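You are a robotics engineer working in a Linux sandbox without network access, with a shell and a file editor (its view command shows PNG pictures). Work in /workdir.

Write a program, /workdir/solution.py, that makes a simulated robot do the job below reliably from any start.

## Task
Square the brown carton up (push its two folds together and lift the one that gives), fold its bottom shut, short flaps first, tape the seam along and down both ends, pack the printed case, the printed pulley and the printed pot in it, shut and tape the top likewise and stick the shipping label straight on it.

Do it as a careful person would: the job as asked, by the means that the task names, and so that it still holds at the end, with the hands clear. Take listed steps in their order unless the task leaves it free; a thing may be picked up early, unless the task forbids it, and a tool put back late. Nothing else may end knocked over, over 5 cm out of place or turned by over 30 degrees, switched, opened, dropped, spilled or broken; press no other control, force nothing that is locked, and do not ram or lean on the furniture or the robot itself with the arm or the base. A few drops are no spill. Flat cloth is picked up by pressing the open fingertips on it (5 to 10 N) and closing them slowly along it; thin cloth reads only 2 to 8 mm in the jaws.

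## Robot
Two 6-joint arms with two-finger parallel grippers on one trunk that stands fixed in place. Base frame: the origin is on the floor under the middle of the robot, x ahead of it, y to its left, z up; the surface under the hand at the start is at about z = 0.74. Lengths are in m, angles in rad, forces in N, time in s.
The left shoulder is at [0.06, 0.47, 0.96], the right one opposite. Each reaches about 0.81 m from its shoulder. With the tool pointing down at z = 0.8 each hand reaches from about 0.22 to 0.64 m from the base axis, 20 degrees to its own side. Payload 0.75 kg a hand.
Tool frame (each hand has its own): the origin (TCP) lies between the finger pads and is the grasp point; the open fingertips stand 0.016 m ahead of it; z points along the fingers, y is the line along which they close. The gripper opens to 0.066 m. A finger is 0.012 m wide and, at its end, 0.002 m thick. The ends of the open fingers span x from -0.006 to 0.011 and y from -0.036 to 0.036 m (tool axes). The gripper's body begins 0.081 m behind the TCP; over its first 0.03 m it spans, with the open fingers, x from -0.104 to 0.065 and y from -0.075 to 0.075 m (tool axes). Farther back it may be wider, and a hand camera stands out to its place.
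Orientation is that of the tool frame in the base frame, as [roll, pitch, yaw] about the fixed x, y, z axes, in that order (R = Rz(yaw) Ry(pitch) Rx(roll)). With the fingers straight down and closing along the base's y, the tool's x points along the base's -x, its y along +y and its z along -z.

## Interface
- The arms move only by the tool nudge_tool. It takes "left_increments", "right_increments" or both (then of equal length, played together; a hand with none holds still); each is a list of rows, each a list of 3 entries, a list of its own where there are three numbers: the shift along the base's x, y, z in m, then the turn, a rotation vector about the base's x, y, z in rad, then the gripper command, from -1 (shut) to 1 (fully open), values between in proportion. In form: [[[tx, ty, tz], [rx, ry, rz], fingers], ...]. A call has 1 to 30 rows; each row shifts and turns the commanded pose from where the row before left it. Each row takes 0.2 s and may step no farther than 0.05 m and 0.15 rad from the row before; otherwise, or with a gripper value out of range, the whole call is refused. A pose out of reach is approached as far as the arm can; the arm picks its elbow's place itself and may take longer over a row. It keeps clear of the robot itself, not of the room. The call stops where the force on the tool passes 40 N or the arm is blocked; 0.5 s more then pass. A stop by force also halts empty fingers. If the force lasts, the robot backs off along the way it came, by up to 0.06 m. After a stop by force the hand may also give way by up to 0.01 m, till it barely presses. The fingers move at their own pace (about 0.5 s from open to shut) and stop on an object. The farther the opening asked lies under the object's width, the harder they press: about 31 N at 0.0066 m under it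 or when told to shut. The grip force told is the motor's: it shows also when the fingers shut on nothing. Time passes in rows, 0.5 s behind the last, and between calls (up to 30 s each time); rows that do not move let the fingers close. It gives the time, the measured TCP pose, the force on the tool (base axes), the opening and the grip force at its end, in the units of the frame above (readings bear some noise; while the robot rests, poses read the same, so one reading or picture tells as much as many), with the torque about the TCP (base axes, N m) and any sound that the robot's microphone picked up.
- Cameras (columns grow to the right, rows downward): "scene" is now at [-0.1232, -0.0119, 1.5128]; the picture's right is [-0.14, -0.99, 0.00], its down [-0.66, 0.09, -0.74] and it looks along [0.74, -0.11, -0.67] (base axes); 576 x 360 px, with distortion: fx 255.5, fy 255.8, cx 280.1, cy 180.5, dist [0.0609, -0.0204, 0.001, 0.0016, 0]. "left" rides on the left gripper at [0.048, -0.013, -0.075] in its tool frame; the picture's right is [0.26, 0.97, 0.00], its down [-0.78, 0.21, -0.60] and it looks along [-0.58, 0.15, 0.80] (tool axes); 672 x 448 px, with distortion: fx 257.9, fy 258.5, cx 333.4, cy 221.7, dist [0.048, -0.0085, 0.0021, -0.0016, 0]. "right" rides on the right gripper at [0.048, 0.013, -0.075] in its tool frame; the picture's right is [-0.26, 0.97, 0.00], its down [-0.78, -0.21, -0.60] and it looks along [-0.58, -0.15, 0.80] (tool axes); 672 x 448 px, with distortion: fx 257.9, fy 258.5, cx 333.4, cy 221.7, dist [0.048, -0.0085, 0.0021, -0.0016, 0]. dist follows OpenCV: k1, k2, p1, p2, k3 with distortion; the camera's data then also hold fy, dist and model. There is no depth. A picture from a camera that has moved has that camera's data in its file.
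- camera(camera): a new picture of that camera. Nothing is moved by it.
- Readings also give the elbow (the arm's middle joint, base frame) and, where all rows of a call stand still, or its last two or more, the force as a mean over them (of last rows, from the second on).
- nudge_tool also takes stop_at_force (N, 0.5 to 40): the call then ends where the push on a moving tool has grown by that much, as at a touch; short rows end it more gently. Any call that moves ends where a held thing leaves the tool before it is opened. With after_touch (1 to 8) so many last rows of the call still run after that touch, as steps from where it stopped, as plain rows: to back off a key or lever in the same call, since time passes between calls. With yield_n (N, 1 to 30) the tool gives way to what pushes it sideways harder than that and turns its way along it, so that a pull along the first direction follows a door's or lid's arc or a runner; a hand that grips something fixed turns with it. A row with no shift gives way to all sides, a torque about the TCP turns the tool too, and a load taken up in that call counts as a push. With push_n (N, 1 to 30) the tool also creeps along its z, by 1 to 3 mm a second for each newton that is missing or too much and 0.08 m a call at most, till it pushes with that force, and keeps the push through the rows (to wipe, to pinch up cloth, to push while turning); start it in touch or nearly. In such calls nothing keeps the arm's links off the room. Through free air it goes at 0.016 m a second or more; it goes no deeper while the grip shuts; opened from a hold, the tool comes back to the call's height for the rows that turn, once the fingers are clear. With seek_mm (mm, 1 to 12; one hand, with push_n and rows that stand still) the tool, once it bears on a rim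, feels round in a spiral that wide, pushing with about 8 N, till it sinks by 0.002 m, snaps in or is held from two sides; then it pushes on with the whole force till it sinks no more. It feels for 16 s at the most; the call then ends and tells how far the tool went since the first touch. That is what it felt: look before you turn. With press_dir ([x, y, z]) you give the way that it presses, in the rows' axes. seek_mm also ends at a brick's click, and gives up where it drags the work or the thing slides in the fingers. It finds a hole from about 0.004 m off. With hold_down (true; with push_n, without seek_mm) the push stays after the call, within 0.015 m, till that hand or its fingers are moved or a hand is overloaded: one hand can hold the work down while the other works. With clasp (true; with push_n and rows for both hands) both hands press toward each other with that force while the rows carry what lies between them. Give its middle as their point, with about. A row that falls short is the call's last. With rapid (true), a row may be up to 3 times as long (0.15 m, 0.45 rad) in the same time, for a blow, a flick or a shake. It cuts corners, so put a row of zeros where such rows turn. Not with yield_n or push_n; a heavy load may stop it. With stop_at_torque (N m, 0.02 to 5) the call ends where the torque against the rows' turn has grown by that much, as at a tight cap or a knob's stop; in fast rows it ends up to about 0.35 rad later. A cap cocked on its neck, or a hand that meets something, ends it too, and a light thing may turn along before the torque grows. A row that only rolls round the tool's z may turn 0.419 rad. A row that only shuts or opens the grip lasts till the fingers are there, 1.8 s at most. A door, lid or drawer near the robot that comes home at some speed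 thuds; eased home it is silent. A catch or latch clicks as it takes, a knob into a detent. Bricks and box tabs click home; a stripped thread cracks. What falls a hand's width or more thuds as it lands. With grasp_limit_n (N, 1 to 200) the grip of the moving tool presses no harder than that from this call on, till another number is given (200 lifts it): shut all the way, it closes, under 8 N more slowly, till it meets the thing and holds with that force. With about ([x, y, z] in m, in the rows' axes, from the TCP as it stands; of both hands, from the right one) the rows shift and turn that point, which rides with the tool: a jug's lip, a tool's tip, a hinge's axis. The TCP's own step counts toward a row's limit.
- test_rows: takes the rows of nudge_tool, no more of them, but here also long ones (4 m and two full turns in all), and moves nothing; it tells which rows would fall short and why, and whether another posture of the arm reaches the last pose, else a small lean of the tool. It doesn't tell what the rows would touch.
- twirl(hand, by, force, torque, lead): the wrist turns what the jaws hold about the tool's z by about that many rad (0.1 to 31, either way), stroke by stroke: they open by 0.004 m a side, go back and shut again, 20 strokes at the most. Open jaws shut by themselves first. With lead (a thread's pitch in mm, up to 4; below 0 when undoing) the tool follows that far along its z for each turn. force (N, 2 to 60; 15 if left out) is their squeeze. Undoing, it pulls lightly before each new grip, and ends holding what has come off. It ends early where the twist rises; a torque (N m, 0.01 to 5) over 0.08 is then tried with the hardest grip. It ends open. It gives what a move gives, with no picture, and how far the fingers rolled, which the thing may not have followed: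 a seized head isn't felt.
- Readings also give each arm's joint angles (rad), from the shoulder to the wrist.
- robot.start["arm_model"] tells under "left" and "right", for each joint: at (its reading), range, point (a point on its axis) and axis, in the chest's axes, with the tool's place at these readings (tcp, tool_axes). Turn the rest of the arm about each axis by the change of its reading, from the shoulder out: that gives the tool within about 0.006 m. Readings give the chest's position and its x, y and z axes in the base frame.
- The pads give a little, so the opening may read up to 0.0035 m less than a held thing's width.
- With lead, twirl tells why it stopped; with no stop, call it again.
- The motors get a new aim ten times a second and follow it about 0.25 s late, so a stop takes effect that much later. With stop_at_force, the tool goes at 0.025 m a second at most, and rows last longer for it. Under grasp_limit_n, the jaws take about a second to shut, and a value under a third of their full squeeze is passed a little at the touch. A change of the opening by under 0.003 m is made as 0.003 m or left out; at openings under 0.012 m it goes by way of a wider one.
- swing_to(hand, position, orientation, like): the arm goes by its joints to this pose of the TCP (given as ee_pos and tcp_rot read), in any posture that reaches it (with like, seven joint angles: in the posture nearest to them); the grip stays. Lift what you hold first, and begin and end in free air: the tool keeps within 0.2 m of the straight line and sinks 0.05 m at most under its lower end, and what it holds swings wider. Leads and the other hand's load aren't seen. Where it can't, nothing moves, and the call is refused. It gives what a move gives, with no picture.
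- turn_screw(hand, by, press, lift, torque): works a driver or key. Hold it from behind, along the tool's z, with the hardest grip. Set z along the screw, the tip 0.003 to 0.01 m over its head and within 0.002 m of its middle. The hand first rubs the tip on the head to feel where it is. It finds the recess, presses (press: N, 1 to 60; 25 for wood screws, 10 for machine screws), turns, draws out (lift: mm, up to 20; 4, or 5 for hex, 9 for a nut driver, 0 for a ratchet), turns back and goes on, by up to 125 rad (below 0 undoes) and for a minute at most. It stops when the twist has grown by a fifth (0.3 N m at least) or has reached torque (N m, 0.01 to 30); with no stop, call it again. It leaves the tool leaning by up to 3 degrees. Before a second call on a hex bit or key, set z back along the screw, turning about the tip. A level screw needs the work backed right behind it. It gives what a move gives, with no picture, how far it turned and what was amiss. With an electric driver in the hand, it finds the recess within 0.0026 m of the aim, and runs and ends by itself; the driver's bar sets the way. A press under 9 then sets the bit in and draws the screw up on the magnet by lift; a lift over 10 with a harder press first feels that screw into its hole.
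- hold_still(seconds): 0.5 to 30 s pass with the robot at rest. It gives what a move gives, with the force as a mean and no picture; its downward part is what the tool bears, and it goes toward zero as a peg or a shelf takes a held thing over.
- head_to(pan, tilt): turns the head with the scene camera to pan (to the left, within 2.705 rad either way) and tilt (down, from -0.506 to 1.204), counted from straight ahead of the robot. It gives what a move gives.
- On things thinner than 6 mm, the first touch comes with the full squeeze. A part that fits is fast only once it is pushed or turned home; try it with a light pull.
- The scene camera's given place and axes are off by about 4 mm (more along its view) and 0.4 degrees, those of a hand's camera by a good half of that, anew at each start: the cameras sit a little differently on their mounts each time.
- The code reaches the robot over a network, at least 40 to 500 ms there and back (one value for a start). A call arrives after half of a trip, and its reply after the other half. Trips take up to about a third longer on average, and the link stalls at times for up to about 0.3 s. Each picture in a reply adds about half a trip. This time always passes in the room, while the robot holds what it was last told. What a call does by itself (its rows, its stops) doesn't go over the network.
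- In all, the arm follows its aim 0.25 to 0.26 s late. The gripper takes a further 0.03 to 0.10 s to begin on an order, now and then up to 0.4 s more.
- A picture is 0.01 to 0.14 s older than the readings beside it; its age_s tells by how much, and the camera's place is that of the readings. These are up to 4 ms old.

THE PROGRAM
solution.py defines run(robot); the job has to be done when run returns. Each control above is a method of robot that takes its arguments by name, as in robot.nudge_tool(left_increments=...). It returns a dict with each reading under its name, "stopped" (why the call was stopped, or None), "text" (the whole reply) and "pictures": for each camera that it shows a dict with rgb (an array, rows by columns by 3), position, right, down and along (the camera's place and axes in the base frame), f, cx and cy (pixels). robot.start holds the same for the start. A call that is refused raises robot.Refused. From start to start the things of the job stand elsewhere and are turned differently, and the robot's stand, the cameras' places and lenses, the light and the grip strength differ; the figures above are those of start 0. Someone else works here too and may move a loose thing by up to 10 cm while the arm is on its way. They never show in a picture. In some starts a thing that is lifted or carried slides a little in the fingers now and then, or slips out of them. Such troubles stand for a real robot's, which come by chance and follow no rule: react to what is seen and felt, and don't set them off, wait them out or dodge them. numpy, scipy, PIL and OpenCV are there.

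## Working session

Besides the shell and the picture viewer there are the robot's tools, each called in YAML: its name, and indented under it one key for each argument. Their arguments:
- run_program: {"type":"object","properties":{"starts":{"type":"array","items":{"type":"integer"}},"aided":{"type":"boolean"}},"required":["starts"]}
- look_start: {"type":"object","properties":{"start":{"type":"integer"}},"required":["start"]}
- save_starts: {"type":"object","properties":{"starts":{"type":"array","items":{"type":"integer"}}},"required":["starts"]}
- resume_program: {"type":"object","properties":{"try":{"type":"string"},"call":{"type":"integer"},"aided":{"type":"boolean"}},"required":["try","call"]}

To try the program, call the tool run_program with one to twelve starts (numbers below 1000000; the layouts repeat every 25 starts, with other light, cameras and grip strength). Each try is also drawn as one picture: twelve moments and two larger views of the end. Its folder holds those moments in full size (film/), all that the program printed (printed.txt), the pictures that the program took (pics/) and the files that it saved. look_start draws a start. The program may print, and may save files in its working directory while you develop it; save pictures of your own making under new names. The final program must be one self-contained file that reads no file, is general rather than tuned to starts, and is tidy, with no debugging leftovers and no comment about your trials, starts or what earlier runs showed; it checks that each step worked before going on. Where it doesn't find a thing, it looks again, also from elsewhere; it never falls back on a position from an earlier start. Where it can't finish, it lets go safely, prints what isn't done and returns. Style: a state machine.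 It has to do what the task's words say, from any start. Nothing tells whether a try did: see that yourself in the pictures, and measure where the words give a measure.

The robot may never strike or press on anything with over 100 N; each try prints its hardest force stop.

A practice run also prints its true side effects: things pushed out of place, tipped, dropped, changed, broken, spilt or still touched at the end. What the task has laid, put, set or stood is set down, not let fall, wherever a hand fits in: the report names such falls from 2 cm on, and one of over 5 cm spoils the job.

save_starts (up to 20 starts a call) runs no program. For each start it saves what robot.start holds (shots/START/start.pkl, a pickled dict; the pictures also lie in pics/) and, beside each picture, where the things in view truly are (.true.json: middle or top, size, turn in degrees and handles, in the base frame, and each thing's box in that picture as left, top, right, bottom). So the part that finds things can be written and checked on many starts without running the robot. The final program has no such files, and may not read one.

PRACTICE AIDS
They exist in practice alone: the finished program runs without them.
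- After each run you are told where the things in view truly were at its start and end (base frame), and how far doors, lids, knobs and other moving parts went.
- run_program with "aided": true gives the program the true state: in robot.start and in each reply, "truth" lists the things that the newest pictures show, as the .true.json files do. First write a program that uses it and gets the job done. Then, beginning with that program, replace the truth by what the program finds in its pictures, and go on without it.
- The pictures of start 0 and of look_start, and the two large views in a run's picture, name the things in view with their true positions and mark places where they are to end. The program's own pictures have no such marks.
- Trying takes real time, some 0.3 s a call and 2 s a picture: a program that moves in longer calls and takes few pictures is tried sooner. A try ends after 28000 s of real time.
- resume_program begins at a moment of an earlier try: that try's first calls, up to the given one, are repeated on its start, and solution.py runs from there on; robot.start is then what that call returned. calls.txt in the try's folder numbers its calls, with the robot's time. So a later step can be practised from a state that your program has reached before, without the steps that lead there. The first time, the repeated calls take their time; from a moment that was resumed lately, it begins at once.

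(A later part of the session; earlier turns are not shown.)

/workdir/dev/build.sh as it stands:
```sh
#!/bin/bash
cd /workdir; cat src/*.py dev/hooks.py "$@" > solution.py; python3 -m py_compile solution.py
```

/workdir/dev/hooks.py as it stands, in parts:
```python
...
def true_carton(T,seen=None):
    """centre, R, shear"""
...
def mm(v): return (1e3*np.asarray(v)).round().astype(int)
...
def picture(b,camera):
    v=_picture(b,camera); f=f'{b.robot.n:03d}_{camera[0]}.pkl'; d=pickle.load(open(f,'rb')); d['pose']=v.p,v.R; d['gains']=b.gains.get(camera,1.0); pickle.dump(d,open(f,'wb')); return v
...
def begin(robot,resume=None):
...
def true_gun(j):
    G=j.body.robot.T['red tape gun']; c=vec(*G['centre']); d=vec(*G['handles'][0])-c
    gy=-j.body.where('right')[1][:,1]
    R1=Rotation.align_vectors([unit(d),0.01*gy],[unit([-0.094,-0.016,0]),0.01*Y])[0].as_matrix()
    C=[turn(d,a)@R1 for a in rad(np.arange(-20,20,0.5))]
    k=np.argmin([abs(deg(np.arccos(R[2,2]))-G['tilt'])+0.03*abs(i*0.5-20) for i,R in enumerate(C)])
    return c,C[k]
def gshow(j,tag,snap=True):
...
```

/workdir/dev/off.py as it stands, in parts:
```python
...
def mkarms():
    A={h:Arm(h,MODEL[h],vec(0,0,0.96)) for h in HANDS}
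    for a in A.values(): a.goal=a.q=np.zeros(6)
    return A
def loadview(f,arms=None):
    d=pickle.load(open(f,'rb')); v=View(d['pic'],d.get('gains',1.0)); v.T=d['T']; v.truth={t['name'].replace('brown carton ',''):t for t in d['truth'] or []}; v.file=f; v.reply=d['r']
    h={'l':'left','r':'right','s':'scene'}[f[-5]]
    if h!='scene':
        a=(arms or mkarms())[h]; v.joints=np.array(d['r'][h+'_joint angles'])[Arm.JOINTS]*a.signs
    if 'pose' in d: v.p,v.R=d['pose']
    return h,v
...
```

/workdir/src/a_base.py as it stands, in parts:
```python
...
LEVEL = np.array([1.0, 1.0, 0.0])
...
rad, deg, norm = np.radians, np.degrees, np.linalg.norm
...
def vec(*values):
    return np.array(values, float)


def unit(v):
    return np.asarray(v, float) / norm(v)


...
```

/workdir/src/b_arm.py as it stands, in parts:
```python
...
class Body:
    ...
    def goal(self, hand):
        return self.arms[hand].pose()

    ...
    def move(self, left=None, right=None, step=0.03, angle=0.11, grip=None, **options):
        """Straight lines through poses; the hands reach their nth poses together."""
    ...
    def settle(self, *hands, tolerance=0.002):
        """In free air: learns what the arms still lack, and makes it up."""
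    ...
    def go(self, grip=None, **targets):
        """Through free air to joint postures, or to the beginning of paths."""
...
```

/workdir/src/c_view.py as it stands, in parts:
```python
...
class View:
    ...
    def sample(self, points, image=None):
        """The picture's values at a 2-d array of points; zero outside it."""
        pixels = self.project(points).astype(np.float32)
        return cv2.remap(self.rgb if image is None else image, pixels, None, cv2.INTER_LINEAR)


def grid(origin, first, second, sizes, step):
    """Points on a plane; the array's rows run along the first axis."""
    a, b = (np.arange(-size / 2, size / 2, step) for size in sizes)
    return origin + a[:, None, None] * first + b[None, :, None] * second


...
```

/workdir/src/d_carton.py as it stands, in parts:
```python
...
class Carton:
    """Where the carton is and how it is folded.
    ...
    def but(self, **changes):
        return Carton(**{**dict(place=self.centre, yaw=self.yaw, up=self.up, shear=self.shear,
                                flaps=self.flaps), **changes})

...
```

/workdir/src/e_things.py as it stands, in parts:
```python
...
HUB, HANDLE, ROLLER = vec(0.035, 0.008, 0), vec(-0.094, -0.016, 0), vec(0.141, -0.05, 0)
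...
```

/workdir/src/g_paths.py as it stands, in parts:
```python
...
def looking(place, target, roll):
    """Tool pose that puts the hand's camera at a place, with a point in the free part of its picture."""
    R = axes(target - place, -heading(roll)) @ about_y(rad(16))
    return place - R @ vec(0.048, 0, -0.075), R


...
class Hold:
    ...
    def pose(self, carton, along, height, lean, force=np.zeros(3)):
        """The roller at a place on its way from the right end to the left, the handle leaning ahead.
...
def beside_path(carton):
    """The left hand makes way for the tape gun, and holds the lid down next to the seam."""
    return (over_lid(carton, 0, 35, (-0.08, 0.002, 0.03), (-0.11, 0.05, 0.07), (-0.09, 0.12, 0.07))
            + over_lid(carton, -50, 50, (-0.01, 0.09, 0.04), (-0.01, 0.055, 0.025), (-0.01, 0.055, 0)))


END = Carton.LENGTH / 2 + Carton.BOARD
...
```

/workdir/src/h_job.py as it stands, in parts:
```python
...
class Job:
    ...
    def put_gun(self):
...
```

View /tmp/m.png

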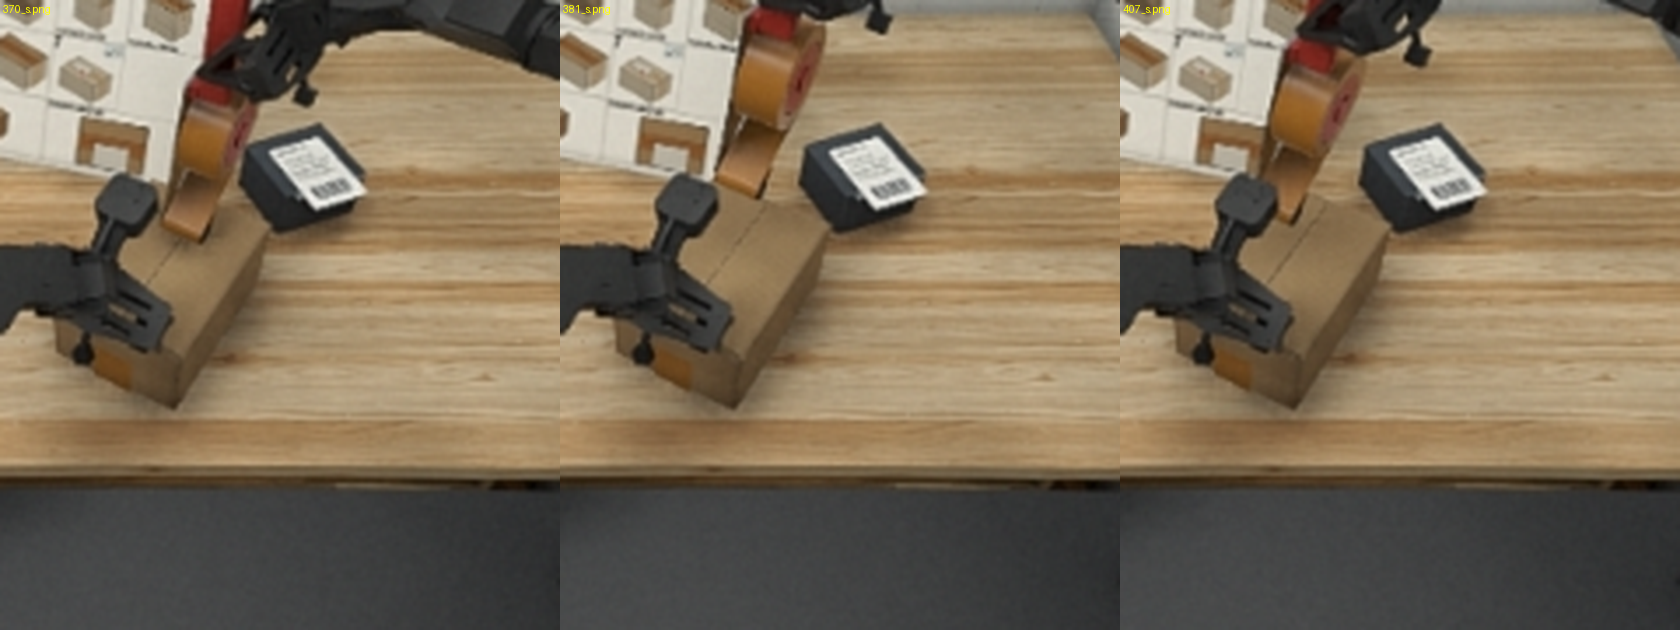

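```bash
cd /workdir; cat >> dev/hooks.py <<'E'
def true_roller(j):
    r=j.body.robot; c,Rc,th=true_carton(r.T,r.seen); u=unit(Rc[:,0]*LEVEL); u=u*np.sign(u@j.carton.u); n=np.cross(Z,u); g,G=true_gun(j); x=g+G@ROLLER-c-0.054*Z
    return vec(-x@u,x@n,x[2])
def centre_roller(j,gain=0.6):
    e=true_roller(j)[1]; j.hold.roller=j.hold.roller+gain*e*j.body.goal('right')[1].T@j.carton.n
E
cat > /tmp/e0.py <<'E'
def prep(robot):
    j,st=begin(robot,('089_start20',348)); b=j.body
    j.carton=j.carton.but(yaw=rad(-32))
    b.move(right=j.hold.pose(j.carton,-0.1,0.03,0)); b.settle('right'); b.picture('scene')
    def roll(*a):
        o=j.roll(*a); centre_roller(j,0.3); return o
    return j,b,roll
E
cat > /tmp/x.py <<'E'
def run(robot):
    j,b,roll=prep(robot)
    roll(-0.1,0.02,0); roll(-0.1,0.014,0)
    for k,f in enumerate((0,1,2,3,4,5,6,7)):
        print(f); roll(-0.1+0.005*k,0.014,0,0,f)
    for a in np.arange(-0.06,-0.019,0.005): roll(a,0.014,0,0,7)
    print('lift')
    for h in np.arange(0.014,0.17,0.012):
        roll(-0.02,h,0)
    b.picture('scene'); b.picture('left')
E
dev/build.sh /tmp/e0.py /tmp/x.py
```

```text
(no output)
```

resume_program:
  try: "runs/089_start20"
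  call: 348
  aided: true

```text
start 20: the program ran to its end; ended at 645 s after 38 calls; force stops 0; side effects: carton back top is still touched; carton front top is still touched; pc gun is still touched; picture: runs/093_start20/film.png
truly, at the start (base frame, m): brown carton middle [0.434, -0.011, 0.742], turned -108.0 degrees; printed case middle [0.376, 0.247, 0.763], turned -36.0 degrees; brown carton inside top [0.392, 0.003, 0.818], turned -108.0 degrees; printed pulley middle [0.439, 0.317, 0.764], turned -42.0 degrees; printed pot middle [0.502, 0.388, 0.769], turned -42.0 degrees; shipping label middle [0.613, -0.273, 0.815], turned -68.0 degrees; red tape gun middle [0.444, -0.451, 0.769], turned 0.0 degrees; parts board middle [0.439, 0.317, 0.744], turned -42.0 degrees; brown carton left bottom flap middle [0.364, 0.049, 0.748], turned to 0.0 degrees (shut 90.0, open 0.0); brown carton front bottom flap middle [0.35, 0.016, 0.742], turned to 0.0 degrees (shut 90.0, open 0.0); brown carton left wall middle [0.445, 0.022, 0.748], turned to 2.0 degrees (shut 90.0, open 0.0); brown carton left top flap middle [0.526, -0.004, 0.748], turned to 0.0 degrees (shut 90.0, open 0.0); brown carton front top flap middle [0.519, -0.038, 0.742], turned to 0.0 degrees (shut 90.0, open 0.0); brown carton back bottom flap middle [0.304, -0.126, 0.751], turned to 0.0 degrees (shut 90.0, open 0.0)
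truly, at the end (base frame, m): brown carton middle [0.401, -0.133, 0.792], turned 148.0 degrees; shipping label middle [0.613, -0.273, 0.815], turned -68.0 degrees; brown carton right top flap middle [0.378, -0.026, 0.836], turned to 94.7 degrees (shut 90.0, open 0.0); brown carton right wall middle [0.345, -0.007, 0.792], turned to 87.8 degrees (shut 90.0, open 0.0); red tape gun middle [0.489, -0.109, 1.15], turned 44.0 degrees; brown carton back top flap middle [0.458, -0.032, 0.843], turned to 90.5 degrees (shut 90.0, open 0.0); brown carton front top flap middle [0.422, -0.1, 0.843], turned to 90.5 degrees (shut 90.0, open 0.0); brown carton back wall middle [0.478, 0.0, 0.792], turned to 92.2 degrees (shut 90.0, open 0.0); brown carton left wall middle [0.535, -0.126, 0.792], turned to 87.8 degrees (shut 90.0, open 0.0); parts board middle [0.439, 0.317, 0.744], turned -42.0 degrees; label feeder middle [0.637, -0.263, 0.777], turned -68.0 degrees; leaflet middle [0.798, 0.069, 0.873], turned -106.0 degrees
truly, parts that move: brown carton left bottom flap turns from 90 (shut) to 0 (open) degrees: 0 at the start, 0 to 0 on the way, 0 at the end; brown carton front bottom flap turns from 90 (shut) to 0 (open) degrees: 0 at the start, 0 to 0 on the way, 0 at the end; brown carton left wall turns from 90 (shut) to 0 (open) degrees: 2 at the start, 2 to 87.8 on the way, 87.8 at the end; brown carton left top flap turns from 90 (shut) to 0 (open) degrees: 0 at the start, 0 to 96 on the way, 96 at the end; brown carton front top flap turns from 90 (shut) to 0 (open) degrees: 0 at the start, 0 to 90.5 on the way, 90.5 at the end; brown carton back bottom flap turns from 90 (shut) to 0 (open) degrees: 0 at the start, 0 to 0 on the way, 0 at the end; brown carton right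 top flap turns from 90 (shut) to 0 (open) degrees: 94.7 at the start, 94.7 to 94.7 on the way, 94.7 at the end; brown carton right wall turns from 90 (shut) to 0 (open) degrees: 87.8 at the start, 87.8 to 87.8 on the way, 87.8 at the end
6  -2  11] lean3 side-3 yaw2 piv38 g[-65  -9  -5] F[13  4  2] rip
6
#361 [-70  14] off[-3 -5  1] true[-75  -1  10] lean3 side-3 yaw1 piv38 g[-66  -9  -6] F[13  5  3]
7
#362 [-65  14] off[-3 -6  0] true[-72  -2  10] lean4 side-3 yaw2 piv39 g[-65  -9  -6] F[8 3 3]
#363 [-60  14] off[-4 -6  1] true[-66  -5  10] lean4 side-2 yaw3 piv38 g[-66  -9  -6] F[11  5  4]
#364 [-55  14] off[-4 -6  0] true[-63  -4   9] lean4 side-2 yaw4 piv38 g[-65  -8  -6] F[12  5  4]
#365 [-50  14] off[-4 -7  0] true[-56  -2  10] lean4 side-2 yaw3 piv38 g[-65  -9  -5] F[12  5  3] rip
#366 [-45  14] off[-5 -6  0] true[-53  -2   9] lean4 side-2 yaw4 piv38 g[-65  -8  -5] F[12  5  3]
#367 [-40  14] off[-4 -6  0] true[-47   0  11] lean4 side-2 yaw3 piv38 g[-64  -9  -5] F[12  5  4]
#368 [-35  14] off[-5 -7  0] true[-42  -1  11] lean4 side-2 yaw3 piv38 g[-64  -9  -6] F[12  5  3]
#369 [-30  14] off[-5 -7  1] true[-38  -2  11] lean4 side-2 yaw3 piv38 g[-65  -9  -6] F[12  5  4] rip
#370 [-25  14] off[-5 -7  0] true[-33  -1  10] lean4 side-2 yaw4 piv38 g[-64  -8  -5] F[11  7  4]
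#371 [-20  14] off[-4 -7  1] true[-26  -1  11] lean4 side-2 yaw3 piv38 g[-65  -9  -6] F[12  6  3]
lift
#372 [-20  14] off[ 0 -1  8] true[-17  11  19] lean2 side-4 yaw-2 piv38 g[-65  -9  -6] F[-9 -5 -7]
#373 [-20  26] off[-1 -3 -1] true[-17   4  20] lean2 side-3 yaw-1 piv38 g[-66  -9  -6] F[  1   2 -10]
#374 [-20  38] off[-1 -2 -1] true[-17   1  34] lean1 side-3 yaw1 piv38 g[-65  -9  -6] F[  1   2 -11]
#375 [-20  50] off[-1 -2 -1] true[-17   1  46] lean1 side-3 yaw1 piv38 g[-65  -9  -6] F[  2   2 -10]
#376 [-20  62] off[-2 -1 -1] true[-19   3  58] lean1 side-3 yaw-1 piv38 g[-65 -10  -6] F[  2   2 -10]
#377 [-20  74] off[-1 -1 -1] true[-17   0  70] lean1 side-3 yaw2 piv38 g[-65 -10  -7] F[  2   2 -10]
#378 [-20  86] off[-1 -2 -1] true[-17   0  82] lean1 side-3 yaw1 piv38 g[-65 -10  -7] F[  2   3 -11]
#379 [-20  98] off[-2 -1 -1] true[-19   2  92] lean2 side-3 yaw-1 piv38 g[-66 -10  -6] F[  1   1 -10]
  #380>> heard: snap
#380 [-20 110] off[-1 -1  0] true[-17  -1 106] lean1 side-3 yaw1 piv38 g[-66 -10  -7] F[ -4  -2 -10] snap
#381 [-20 122] off[-3 -2  5] true[-19  -3 123] lean2 side-3 yaw3 piv38 g[-66  -9  -6] F[-10  -5 -11]
#382 [-20 134] off[-3 -2  7] true[-18   1 138] lean1 side-4 yaw1 piv38 g[-65  -9  -7] F[-10  -8 -12]
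#383 [-20 146] off[-4 -1  7] true[-20   3 150] lean2 side-4 yaw-2 piv38 g[-65 -10  -7] F[-10  -7 -12]
#384 [-20 158] off[-2 -2  6] true[-19   1 162] lean2 side-4 yaw-2 piv38 g[-65 -10  -7] F[-11  -7 -13]
```

```bash
cd /workdir/runs/093_start20; cut -c1-130 printed.txt | head -20
```

```text
#353 [-100   20] off[1 0 3] true[-97   2  19] lean2 side-3 yaw3 piv38 g[-65  -9  -5] F[4 2 0]
#354 [-100   14] off[1 0 4] true[-95   3  16] lean1 side-3 yaw2 piv38 g[-65  -9  -5] F[2 1 0]
0
#355 [-100   14] off[2 0 1] true[-94   2  12] lean1 side-3 yaw1 piv38 g[-65  -9  -5] F[ 8  4 -1]
1
#356 [-95  14] off[ 0 -1  0] true[-93   0  10] lean2 side-3 yaw3 piv38 g[-66 -10  -5] F[15  6 -1] rip
2
#357 [-90  14] off[-2 -2  0] true[-89   1  10] lean2 side-3 yaw1 piv38 g[-66  -9  -5] F[14  5 -2]
3
#358 [-85  14] off[-2 -3  0] true[-87  -1  10] lean3 side-3 yaw2 piv38 g[-66  -9  -6] F[14  5  0]
4
#359 [-80  14] off[-1 -3  1] true[-81  -1  11] lean3 side-3 yaw2 piv38 g[-65  -9  -6] F[12  5  2]
5
#360 [-75  14] off[-2 -4  1] true[-76  -2  11] lean3 side-3 yaw2 piv38 g[-65  -9  -5] F[13  4  2] rip
6
#361 [-70  14] off[-3 -5  1] true[-75  -1  10] lean3 side-3 yaw1 piv38 g[-66  -9  -6] F[13  5  3]
7
#362 [-65  14] off[-3 -6  0] true[-72  -2  10] lean4 side-3 yaw2 piv39 g[-65  -9  -6] F[8 3 3]
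#363 [-60  14] off[-4 -6  1] true[-66  -5  10] lean4 side-2 yaw3 piv38 g[-66  -9  -6] F[11  5  4]
#364 [-55  14] off[-4 -6  0] true[-63  -4   9] lean4 side-2 yaw4 piv38 g[-65  -8  -6] F[12  5  4]
```

```bash
cd /workdir; cat > /tmp/x.py <<'E'
def run(robot):
    j,b,roll=prep(robot); carton=j.carton; W=END+0.012
    b.move(right=[j.hold.pose(carton,-0.15,0.03,0),j.hold.pose(carton,-0.15,-0.07,-2)]); b.settle('right')
    roll(-0.14,-0.07,-2)
    for h in np.arange(-0.07,-0.012,0.006): roll(-W,h,-2,2.5)
    for h in np.arange(-0.01,0.024,0.004): roll(-W,h,-2,1.5)
    for a in (-0.105,-0.1,-0.09,-0.07,-0.05,-0.03,-0.01): roll(a,0.014,2,0.5,6)
    path = beside_path(carton)
    b.move(left=path[0], push=dict(left=0 * Z))
    b.move(left=path[1:-1], grip=dict(left=-1))
    b.move(left=path[-1], step=0.012, push=dict(left=-14 * Z))
    b.picture('scene')
    for a,l in ((0.02,15),(0.05,30),(0.08,47)): roll(a,0.014,l,0.5,6)
    for a in np.arange(0.09,0.135,0.005): roll(a,0.014,47,0,3)
    for h in np.arange(0.008,-0.07,-0.006): roll(W,h,47,-3,1)
    roll(END + 0.03, -0.06, 47)
    b.move(right=[j.hold.pose(carton, 0.15, -0.05, 47), j.hold.pose(carton, 0.15, 0.09, 30)], step=0.015)
    gshow(j,'off')
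    j.put_gun()
    b.go(left=looking(carton.lid-0.3*carton.u+0.1*carton.n+0.15*Z,carton.lid-0.11*carton.u,carton.yaw-0.4)); b.picture('left')
E
dev/build.sh /tmp/e0.py /tmp/x.py
```

```text
(no output)
```

resume_program:
  try: "runs/089_start20"
  call: 348
  aided: true

```text
start 20: the program ran to its end; ended at 731 s after 85 calls; force stops 0; side effects: carton right is still touched; picture: runs/094_start20/film.png
truly, at the start (base frame, m): brown carton middle [0.434, -0.011, 0.742], turned -108.0 degrees; printed case middle [0.376, 0.247, 0.763], turned -36.0 degrees; brown carton inside top [0.392, 0.003, 0.818], turned -108.0 degrees; printed pulley middle [0.439, 0.317, 0.764], turned -42.0 degrees; printed pot middle [0.502, 0.388, 0.769], turned -42.0 degrees; shipping label middle [0.613, -0.273, 0.815], turned -68.0 degrees; red tape gun middle [0.444, -0.451, 0.769], turned 0.0 degrees; parts board middle [0.439, 0.317, 0.744], turned -42.0 degrees; brown carton left bottom flap middle [0.364, 0.049, 0.748], turned to 0.0 degrees (shut 90.0, open 0.0); brown carton front bottom flap middle [0.35, 0.016, 0.742], turned to 0.0 degrees (shut 90.0, open 0.0); brown carton left wall middle [0.445, 0.022, 0.748], turned to 2.0 degrees (shut 90.0, open 0.0); brown carton left top flap middle [0.526, -0.004, 0.748], turned to 0.0 degrees (shut 90.0, open 0.0); brown carton front top flap middle [0.519, -0.038, 0.742], turned to 0.0 degrees (shut 90.0, open 0.0); brown carton back bottom flap middle [0.304, -0.126, 0.751], turned to 0.0 degrees (shut 90.0, open 0.0)
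truly, at the end (base frame, m): brown carton middle [0.267, -0.033, 0.792], turned 146.0 degrees; printed pot middle [0.464, 0.362, 0.769], turned -77.0 degrees; shipping label middle [0.613, -0.273, 0.815], turned -68.0 degrees; brown carton right top flap middle [0.246, 0.074, 0.836], turned to 94.6 degrees (shut 90.0, open 0.0); brown carton back top flap middle [0.326, 0.066, 0.843], turned to 90.1 degrees (shut 90.0, open 0.0); brown carton front top flap middle [0.288, -0.001, 0.843], turned to 90.1 degrees (shut 90.0, open 0.0); brown carton right wall middle [0.214, 0.094, 0.793], turned to 87.7 degrees (shut 90.0, open 0.0); brown carton back wall middle [0.347, 0.098, 0.793], turned to 92.3 degrees (shut 90.0, open 0.0); brown carton left wall middle [0.4, -0.029, 0.793], turned to 87.7 degrees (shut 90.0, open 0.0); parts board middle [0.439, 0.317, 0.744], turned -42.0 degrees; red tape gun middle [0.455, -0.438, 0.769], turned 11.0 degrees
truly, parts that move: brown carton left bottom flap turns from 90 (shut) to 0 (open) degrees: 0 at the start, 0 to 0 on the way, 0 at the end; brown carton front bottom flap turns from 90 (shut) to 0 (open) degrees: 0 at the start, 0 to 0 on the way, 0 at the end; brown carton left wall turns from 90 (shut) to 0 (open) degrees: 2 at the start, 2 to 87.8 on the way, 87.7 at the end; brown carton left top flap turns from 90 (shut) to 0 (open) degrees: 0 at the start, 0 to 96 on the way, 94.4 at the end; brown carton front top flap turns from 90 (shut) to 0 (open) degrees: 0 at the start, 0 to 90.5 on the way, 90.1 at the end; brown carton back bottom flap turns from 90 (shut) to 0 (open) degrees: 0 at the start, 0 to 0 on the way, 0 at the end; brown carton right top flap turns from 90 (shut) to 0 (open) degrees: 94.7 at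 the start, 94.6 to 94.7 on the way, 94.6 at the end; brown carton right wall turns from 90 (shut) to 0 (open) degrees: 87.8 at the start, 87.7 to 87.8 on the way, 87.7 at the end
de-0 yaw6 piv38 g[-71 -12 -14] F[  0 -12  -2]
#395 [110  14] off[-7 -6 -3] true[-76   1  11] lean52 side-0 yaw6 piv38 g[-71 -12 -14] F[  0 -11  -2]
#396 [115  14] off[-6 -6 -4] true[-71  -1  11] lean52 side-0 yaw5 piv38 g[-71 -13 -13] F[  0 -12  -3]
#397 [120  14] off[-6 -5 -3] true[-66  -1  11] lean52 side0 yaw5 piv38 g[-71 -12 -14] F[  1 -12  -1]
#398 [125  14] off[-6 -6 -3] true[-60   0  10] lean51 side0 yaw6 piv38 g[-71 -12 -14] F[  1 -12  -2]
#399 [130  14] off[-5 -5 -4] true[-55  -1  11] lean51 side0 yaw5 piv38 g[-71 -14 -14] F[  1 -12  -1]
#400 [135  14] off[-8 -6 -4] true[-52  -1  11] lean51 side0 yaw5 piv38 g[-71 -13 -14] F[  0 -12  -2]
#401 [126   8] off[-18  -8   2] true[-79  -1  16] lean55 side-0 yaw4 piv38 g[-71 -13 -14] F[-1 -1  0]
#402 [126   2] off[-21  -8   3] true[-82   0  12] lean56 side-0 yaw4 piv38 g[-71 -14 -14] F[-2 -1  1]
#403 [126  -4] off[-22  -4   9] true[-84   3  12] lean57 side0 yaw5 piv38 g[-71 -14 -14] F[-2  1  2]
#404 [126 -10] off[-26  -2  14] true[-85   5  11] lean57 side0 yaw6 piv38 g[-70 -14 -14] F[0 1 4] rip
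#405 [126 -16] off[-26  -1  19] true[-88   4  12] lean59 side-0 yaw6 piv38 g[-71 -14 -14] F[0 2 5]
#406 [126 -22] off[-27  -1  21] true[-91   5  11] lean60 side0 yaw6 piv38 g[-70 -14 -14] F[-1  1  7]
#407 [126 -28] off[-25   1  24] true[-92   5  12] lean62 side-0 yaw6 piv38 g[-71 -14 -14] F[0 2 7]
#408 [126 -34] off[-26   2  25] true[-98   5  12] lean64 side-0 yaw6 piv38 g[-71 -14 -13] F[-1  2  6] rip
#409 [126 -40] off[-26   2  25] true[-102    5   12] lean66 side-0 yaw7 piv38 g[-71 -14 -14] F[0 2 7]
#410 [126 -46] off[-28   3  30] true[-104    3   11] lean67 side1 yaw7 piv37 g[-71 -13 -13] F[0 2 8]
#411 [126 -52] off[-29   5  33] true[-106    2   12] lean68 side2 yaw7 piv37 g[-71 -14 -14] F[ 0  3 10]
#412 [126 -58] off[-31   2  31] true[-112   -7   11] lean70 side5 yaw7 piv36 g[-71 -15 -14] F[2 1 8]
#413 [126 -64] off[-37   1  31] true[-121   -6    7] lean71 side6 yaw6 piv35 g[-72 -13 -13] F[  4 -11   6]
#414 [126 -70] off[-42  -2  28] true[-127  -11    1] lean71 side8 yaw5 piv35 g[-72 -14 -13] F[  4 -14   4]
#415 [144 -60] off[-24   3  24] true[-95 -21  15] lean72 side14 yaw5 piv30 g[-72 -14 -14] F[-1 -7  4]
  #416>> heard: snap
#417 off goal[144   0  92] read[135  -3  86] true[-33 -26  74] lean33 side7 yaw4 piv31 g[-76 -12 -16] C[164  16]y-3 F[  0   2 -10] snap
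#422 down F[0 0 6]
#423 down F[11  1 -4]
#424 down F[ 9  1 -5]
#425 down F[0 0 3]
#426 down F[1 0 4]
#427 down F[2 0 7]
#431 gun [ 458 -441  769] 0.222
```

```bash
cd /workdir/runs/094_start20; cut -c1-130 printed.txt | sed 's/ g\[.*\] F\[.*\]//' | head -48
```

```text
#357 [-140  -70] off[  3  -4 -12] true[-132   -3  -86] lean-2 side-2 yaw5 piv38
#358 [-126  -70] off[ -4  -6 -10] true[-128    2  -86] lean0 side-3 yaw3 piv39 rip
#359 [-126  -64] off[ -2  -6 -11] true[-129    0  -81] lean1 side-3 yaw4 piv39
#360 [-126  -58] off[ -2  -7 -12] true[-128    3  -76] lean1 side-3 yaw-0 piv39
#361 [-126  -52] off[ -2  -5 -12] true[-128    3  -69] lean1 side-3 yaw-0 piv39
#362 [-126  -46] off[ -2  -5 -12] true[-128    0  -64] lean1 side-3 yaw4 piv39 rip
#363 [-126  -40] off[ -2  -5 -12] true[-127    1  -58] lean0 side-3 yaw3 piv39
  #364>> heard: snap, rip
#364 [-126  -34] off[ -2  -6 -12] true[-127    1  -52] lean0 side-3 yaw3 piv39 snap rip
#365 [-126  -28] off[ -2  -5 -12] true[-127    1  -46] lean0 side-3 yaw2 piv39
#366 [-126  -22] off[ -2  -5 -12] true[-128    2  -40] lean1 side-3 yaw-0 piv39 rip
#367 [-126  -16] off[  0  -5 -13] true[-129   -1  -35] lean1 side-3 yaw4 piv39
#368 [-126  -10] off[  5  -3 -11] true[-128    2  -28] lean1 side-3 yaw2 piv39
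#369 [-126   -6] off[  5  -2 -12] true[-128   -1  -25] lean1 side-3 yaw6 piv39
#370 [-126   -2] off[  4  -2 -11] true[-129    1  -21] lean2 side-3 yaw3 piv39
#371 [-126    2] off[  4  -2 -11] true[-129    1  -17] lean2 side-3 yaw3 piv39
#372 [-126    6] off[  4  -2 -12] true[-129    1  -13] lean2 side-3 yaw3 piv39
#373 [-126   10] off[  5  -2 -12] true[-128   -2   -9] lean1 side-3 yaw6 piv39
#374 [-126   14] off[  5  -2 -11] true[-129    1   -4] lean2 side-3 yaw3 piv39
#375 [-126   18] off[ 6  0 -8] true[-123    7    4] lean0 side-4 yaw0 piv39
#376 [-126   22] off[  7  -1 -10] true[-121   -2    6] lean-1 side-3 yaw4 piv38
#377 [-105   14] off[-14 -15 -25] true[-127  -13  -17] lean8 side-1 yaw4 piv39 rip
#378 [-100   14] off[-18 -16 -25] true[-129   -6  -17] lean9 side-2 yaw2 piv40
#379 [-90  14] off[-21 -17 -25] true[-128   -8  -18] lean11 side-1 yaw4 piv39
#380 [-70  14] off[-31 -17 -24] true[-130   -5  -16] lean16 side-1 yaw3 piv39
#381 [-50  14] off[-36 -17 -23] true[-130  -13  -12] lean21 side3 yaw8 piv36
#382 [-30  14] off[-43 -19 -23] true[-131  -21   -7] lean25 side8 yaw14 piv34
#383 [-10  14] off[-55 -21 -23] true[-132  -21   -3] lean29 side11 yaw16 piv33
  #388>> heard: snap
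#388 [20 14] off[  4 -12 -23] true[-133   -3  -23] lean13 side1 yaw4 piv37 snap
#389 [50 14] off[-14 -15 -15] true[-128   -2  -12] lean31 side0 yaw3 piv38
#390 [80 14] off[-14 -10  -4] true[-112    5   11] lean53 side-0 yaw5 piv38 rip rip
#391 [90 14] off[-6 -6 -4] true[-96   4  11] lean52 side-0 yaw5 piv38
#392 [95 14] off[-7 -6 -4] true[-92   2  11] lean52 side0 yaw5 piv38
#393 [100  14] off[-6 -6 -4] true[-88   3  12] lean52 side0 yaw5 piv38
#394 [105  14] off[-6 -5 -3] true[-80   2  11] lean52 side-0 yaw6 piv38
#395 [110  14] off[-7 -6 -3] true[-76   1  11] lean52 side-0 yaw6 piv38
#396 [115  14] off[-6 -6 -4] true[-71  -1  11] lean52 side-0 yaw5 piv38
#397 [120  14] off[-6 -5 -3] true[-66  -1  11] lean52 side0 yaw5 piv38
#398 [125  14] off[-6 -6 -3] true[-60   0  10] lean51 side0 yaw6 piv38
#399 [130  14] off[-5 -5 -4] true[-55  -1  11] lean51 side0 yaw5 piv38
#400 [135  14] off[-8 -6 -4] true[-52  -1  11] lean51 side0 yaw5 piv38
#401 [126   8] off[-18  -8   2] true[-79  -1  16] lean55 side-0 yaw4 piv38
#402 [126   2] off[-21  -8   3] true[-82   0  12] lean56 side-0 yaw4 piv38
#403 [126  -4] off[-22  -4   9] true[-84   3  12] lean57 side0 yaw5 piv38
#404 [126 -10] off[-26  -2  14] true[-85   5  11] lean57 side0 yaw6 piv38 rip
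#405 [126 -16] off[-26  -1  19] true[-88   4  12] lean59 side-0 yaw6 piv38
#406 [126 -22] off[-27  -1  21] true[-91   5  11] lean60 side0 yaw6 piv38
```

```bash
cd /workdir; cat >> src/e_things.py <<'E'


def amber(rgb):
    """1 for tape, 0 for card and for whatever is pale or dark."""
    red, green, blue = np.moveaxis(rgb.astype(np.float32) + 4, -1, 0)
    return np.clip(((red - blue) / (red + blue) - 0.38) / 0.15, 0, 1) * (green > 0.4 * red) * (red > 40)


def find_seam(view, carton):
    """The shut carton, put right sideways and in its bearing by the dark line between its flaps."""
    along = np.arange(-0.11, 0.07, 0.003)
    points = carton.lid + along[:, None, None] * carton.u + np.arange(-0.04, 0.0401, 0.0005)[:, None] * carton.n
    shade = np.log(view.sample(points).astype(np.float32).sum(2) + 20)
    dark = np.clip(np.minimum(np.roll(shade, 6, 1), np.roll(shade, -6, 1)) - shade, 0, 0.4)
    score, aside, slope = max(
        (dark[np.arange(len(along)), np.rint(80 + (aside + slope * along) / 0.0005).astype(int)].mean(), aside, slope)
        for aside in np.arange(-0.02, 0.0201, 0.0005) for slope in np.arange(-0.14, 0.141, 0.005))
    return carton.but(place=carton.centre + aside * carton.n, yaw=carton.yaw + slope), score


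def find_roller(view, carton, near, reach):
    """Middle of the roller, seen from ahead, near a place; it may be so much higher or lower.

    Also gives the gun's lean to the left, from the place of the roll over it, and a score.
    """
    step = 0.001
    plane = amber(view.sample(grid(near + 0.06 * Z, Z, carton.n, (0.22, 0.16), step)))
    window = np.r_[np.full(6, -1 / 12), np.full(48, 1 / 48), np.full(6, -1 / 12)][None]
    strip = cv2.filter2D(plane, -1, window, borderType=cv2.BORDER_CONSTANT)
    rows = np.arange(50 - int(reach / step), 51 + int(reach / step))
    scores = np.array([strip[k - 4:k + 25].mean(0) + 0.5 * (strip[k - 10:k - 4].mean(0) - strip[k - 18:k - 12].mean(0))
                       * (reach > 0) for k in rows])
    k, middle = np.unravel_index(scores.argmax(), scores.shape)
    roll = strip[rows[k] + 80:rows[k] + 130].mean(0).argmax()
    return (near + step * ((rows[k] - 50) * Z + (middle - 80.5) * carton.n), (roll - middle) * step / 0.106,
            scores.max())
E
cat > /tmp/c.py <<'E'
exec(open('/workdir/dev/off.py').read())
exec(open('/workdir/dev/hooks.py').read().split('def true_gun')[1].join(['def true_gun','']).split('def gshow')[0])
A=mkarms(); ims=[]
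K=Carton((0.437,-0.07),rad(-29),1,90,((90,90),(90,90)))
for f,al,h,reach,tr in (('089_start20/348',-0.159,0.045,0.025,'14 side-3'),('091_start20/361',-0.057,0.012,0,-11),('091_start20/364',-0.054,0.012,0,-12),('091_start20/367',-0.019,0.012,0,-6),('091_start20/370',0.016,0.012,0,-8),('091_start20/373',-0.001,0.012,0,-9),('092_start20/382',-0.033,0.08,0.025,'7 z91'),('092_start20/408',0.0,0.08,0.025,'20 z76 side-6')):
    _,v=loadview(f'runs/{f}_l.pkl',A); t=time.time()
    C,s=find_seam(v,K); t1=time.time()-t
    near=C.lid-(al+0.008)*C.u+h*Z
    p,lean,sc=find_roller(v,C,near,reach)
    print(f,mm(C.centre),round(deg(C.yaw),1),round(s,2),'n,z',mm([(p-C.lid)@C.n,p[2]-C.lid[2]]),'lean',round(deg(lean),1),round(sc,2),'true',tr,round(t1,2))
    g=grid(near + 0.06 * Z, Z, C.n, (0.22, 0.16), 0.001); im=v.sample(g); a=(amber(im)*255).astype(np.uint8)
    im=im.copy(); cv2.circle(im,(int(80+(p-near)@C.n*1000),int(50+(p-near)[2]*1000)),2,(0,255,255),-1)
    ims.append(np.vstack([im[::-1,::-1],np.dstack([a]*3)[::-1,::-1]]))
cv2.imwrite('/tmp/m.png',cv2.resize(np.hstack(ims)[...,::-1],None,fx=1.4,fy=1.4))
E
python3 /tmp/c.py
```

```text
089_start20/348 [438.9 -66.5 794. ] -32.7 0.38 n,z [ 9.5 45. ] lean -2.7 1.14 true 14 side-3 0.05
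091_start20/361 [438.9 -66.5 794. ] -32.7 0.34 n,z [-4.5 12. ] lean -2.7 0.66 true -11 0.05
091_start20/364 [438.7 -66.9 794. ] -33.0 0.31 n,z [-6.5 12. ] lean -2.2 0.66 true -12 0.05
091_start20/367 [438.5 -67.4 794. ] -33.0 0.24 n,z [-7.5 12. ] lean -2.2 0.65 true -6 0.04
091_start20/370 [438.7 -66.9 794. ] -32.7 0.15 n,z [-8.5 12. ] lean -2.2 0.65 true -8 0.05
091_start20/373 [446.  -53.8 794. ] -23.8 0.19 n,z [-24.5  12. ] lean -1.1 0.57 true -9 0.05
092_start20/382 [438.7 -66.9 794. ] -32.7 0.39 n,z [ 6.5 87. ] lean -47.0 1.08 true 7 z91 0.06
092_start20/408 [438.7 -66.9 794. ] -32.7 0.39 n,z [16.5 73. ] lean -52.4 1.01 true 20 z76 side-6 0.05
```

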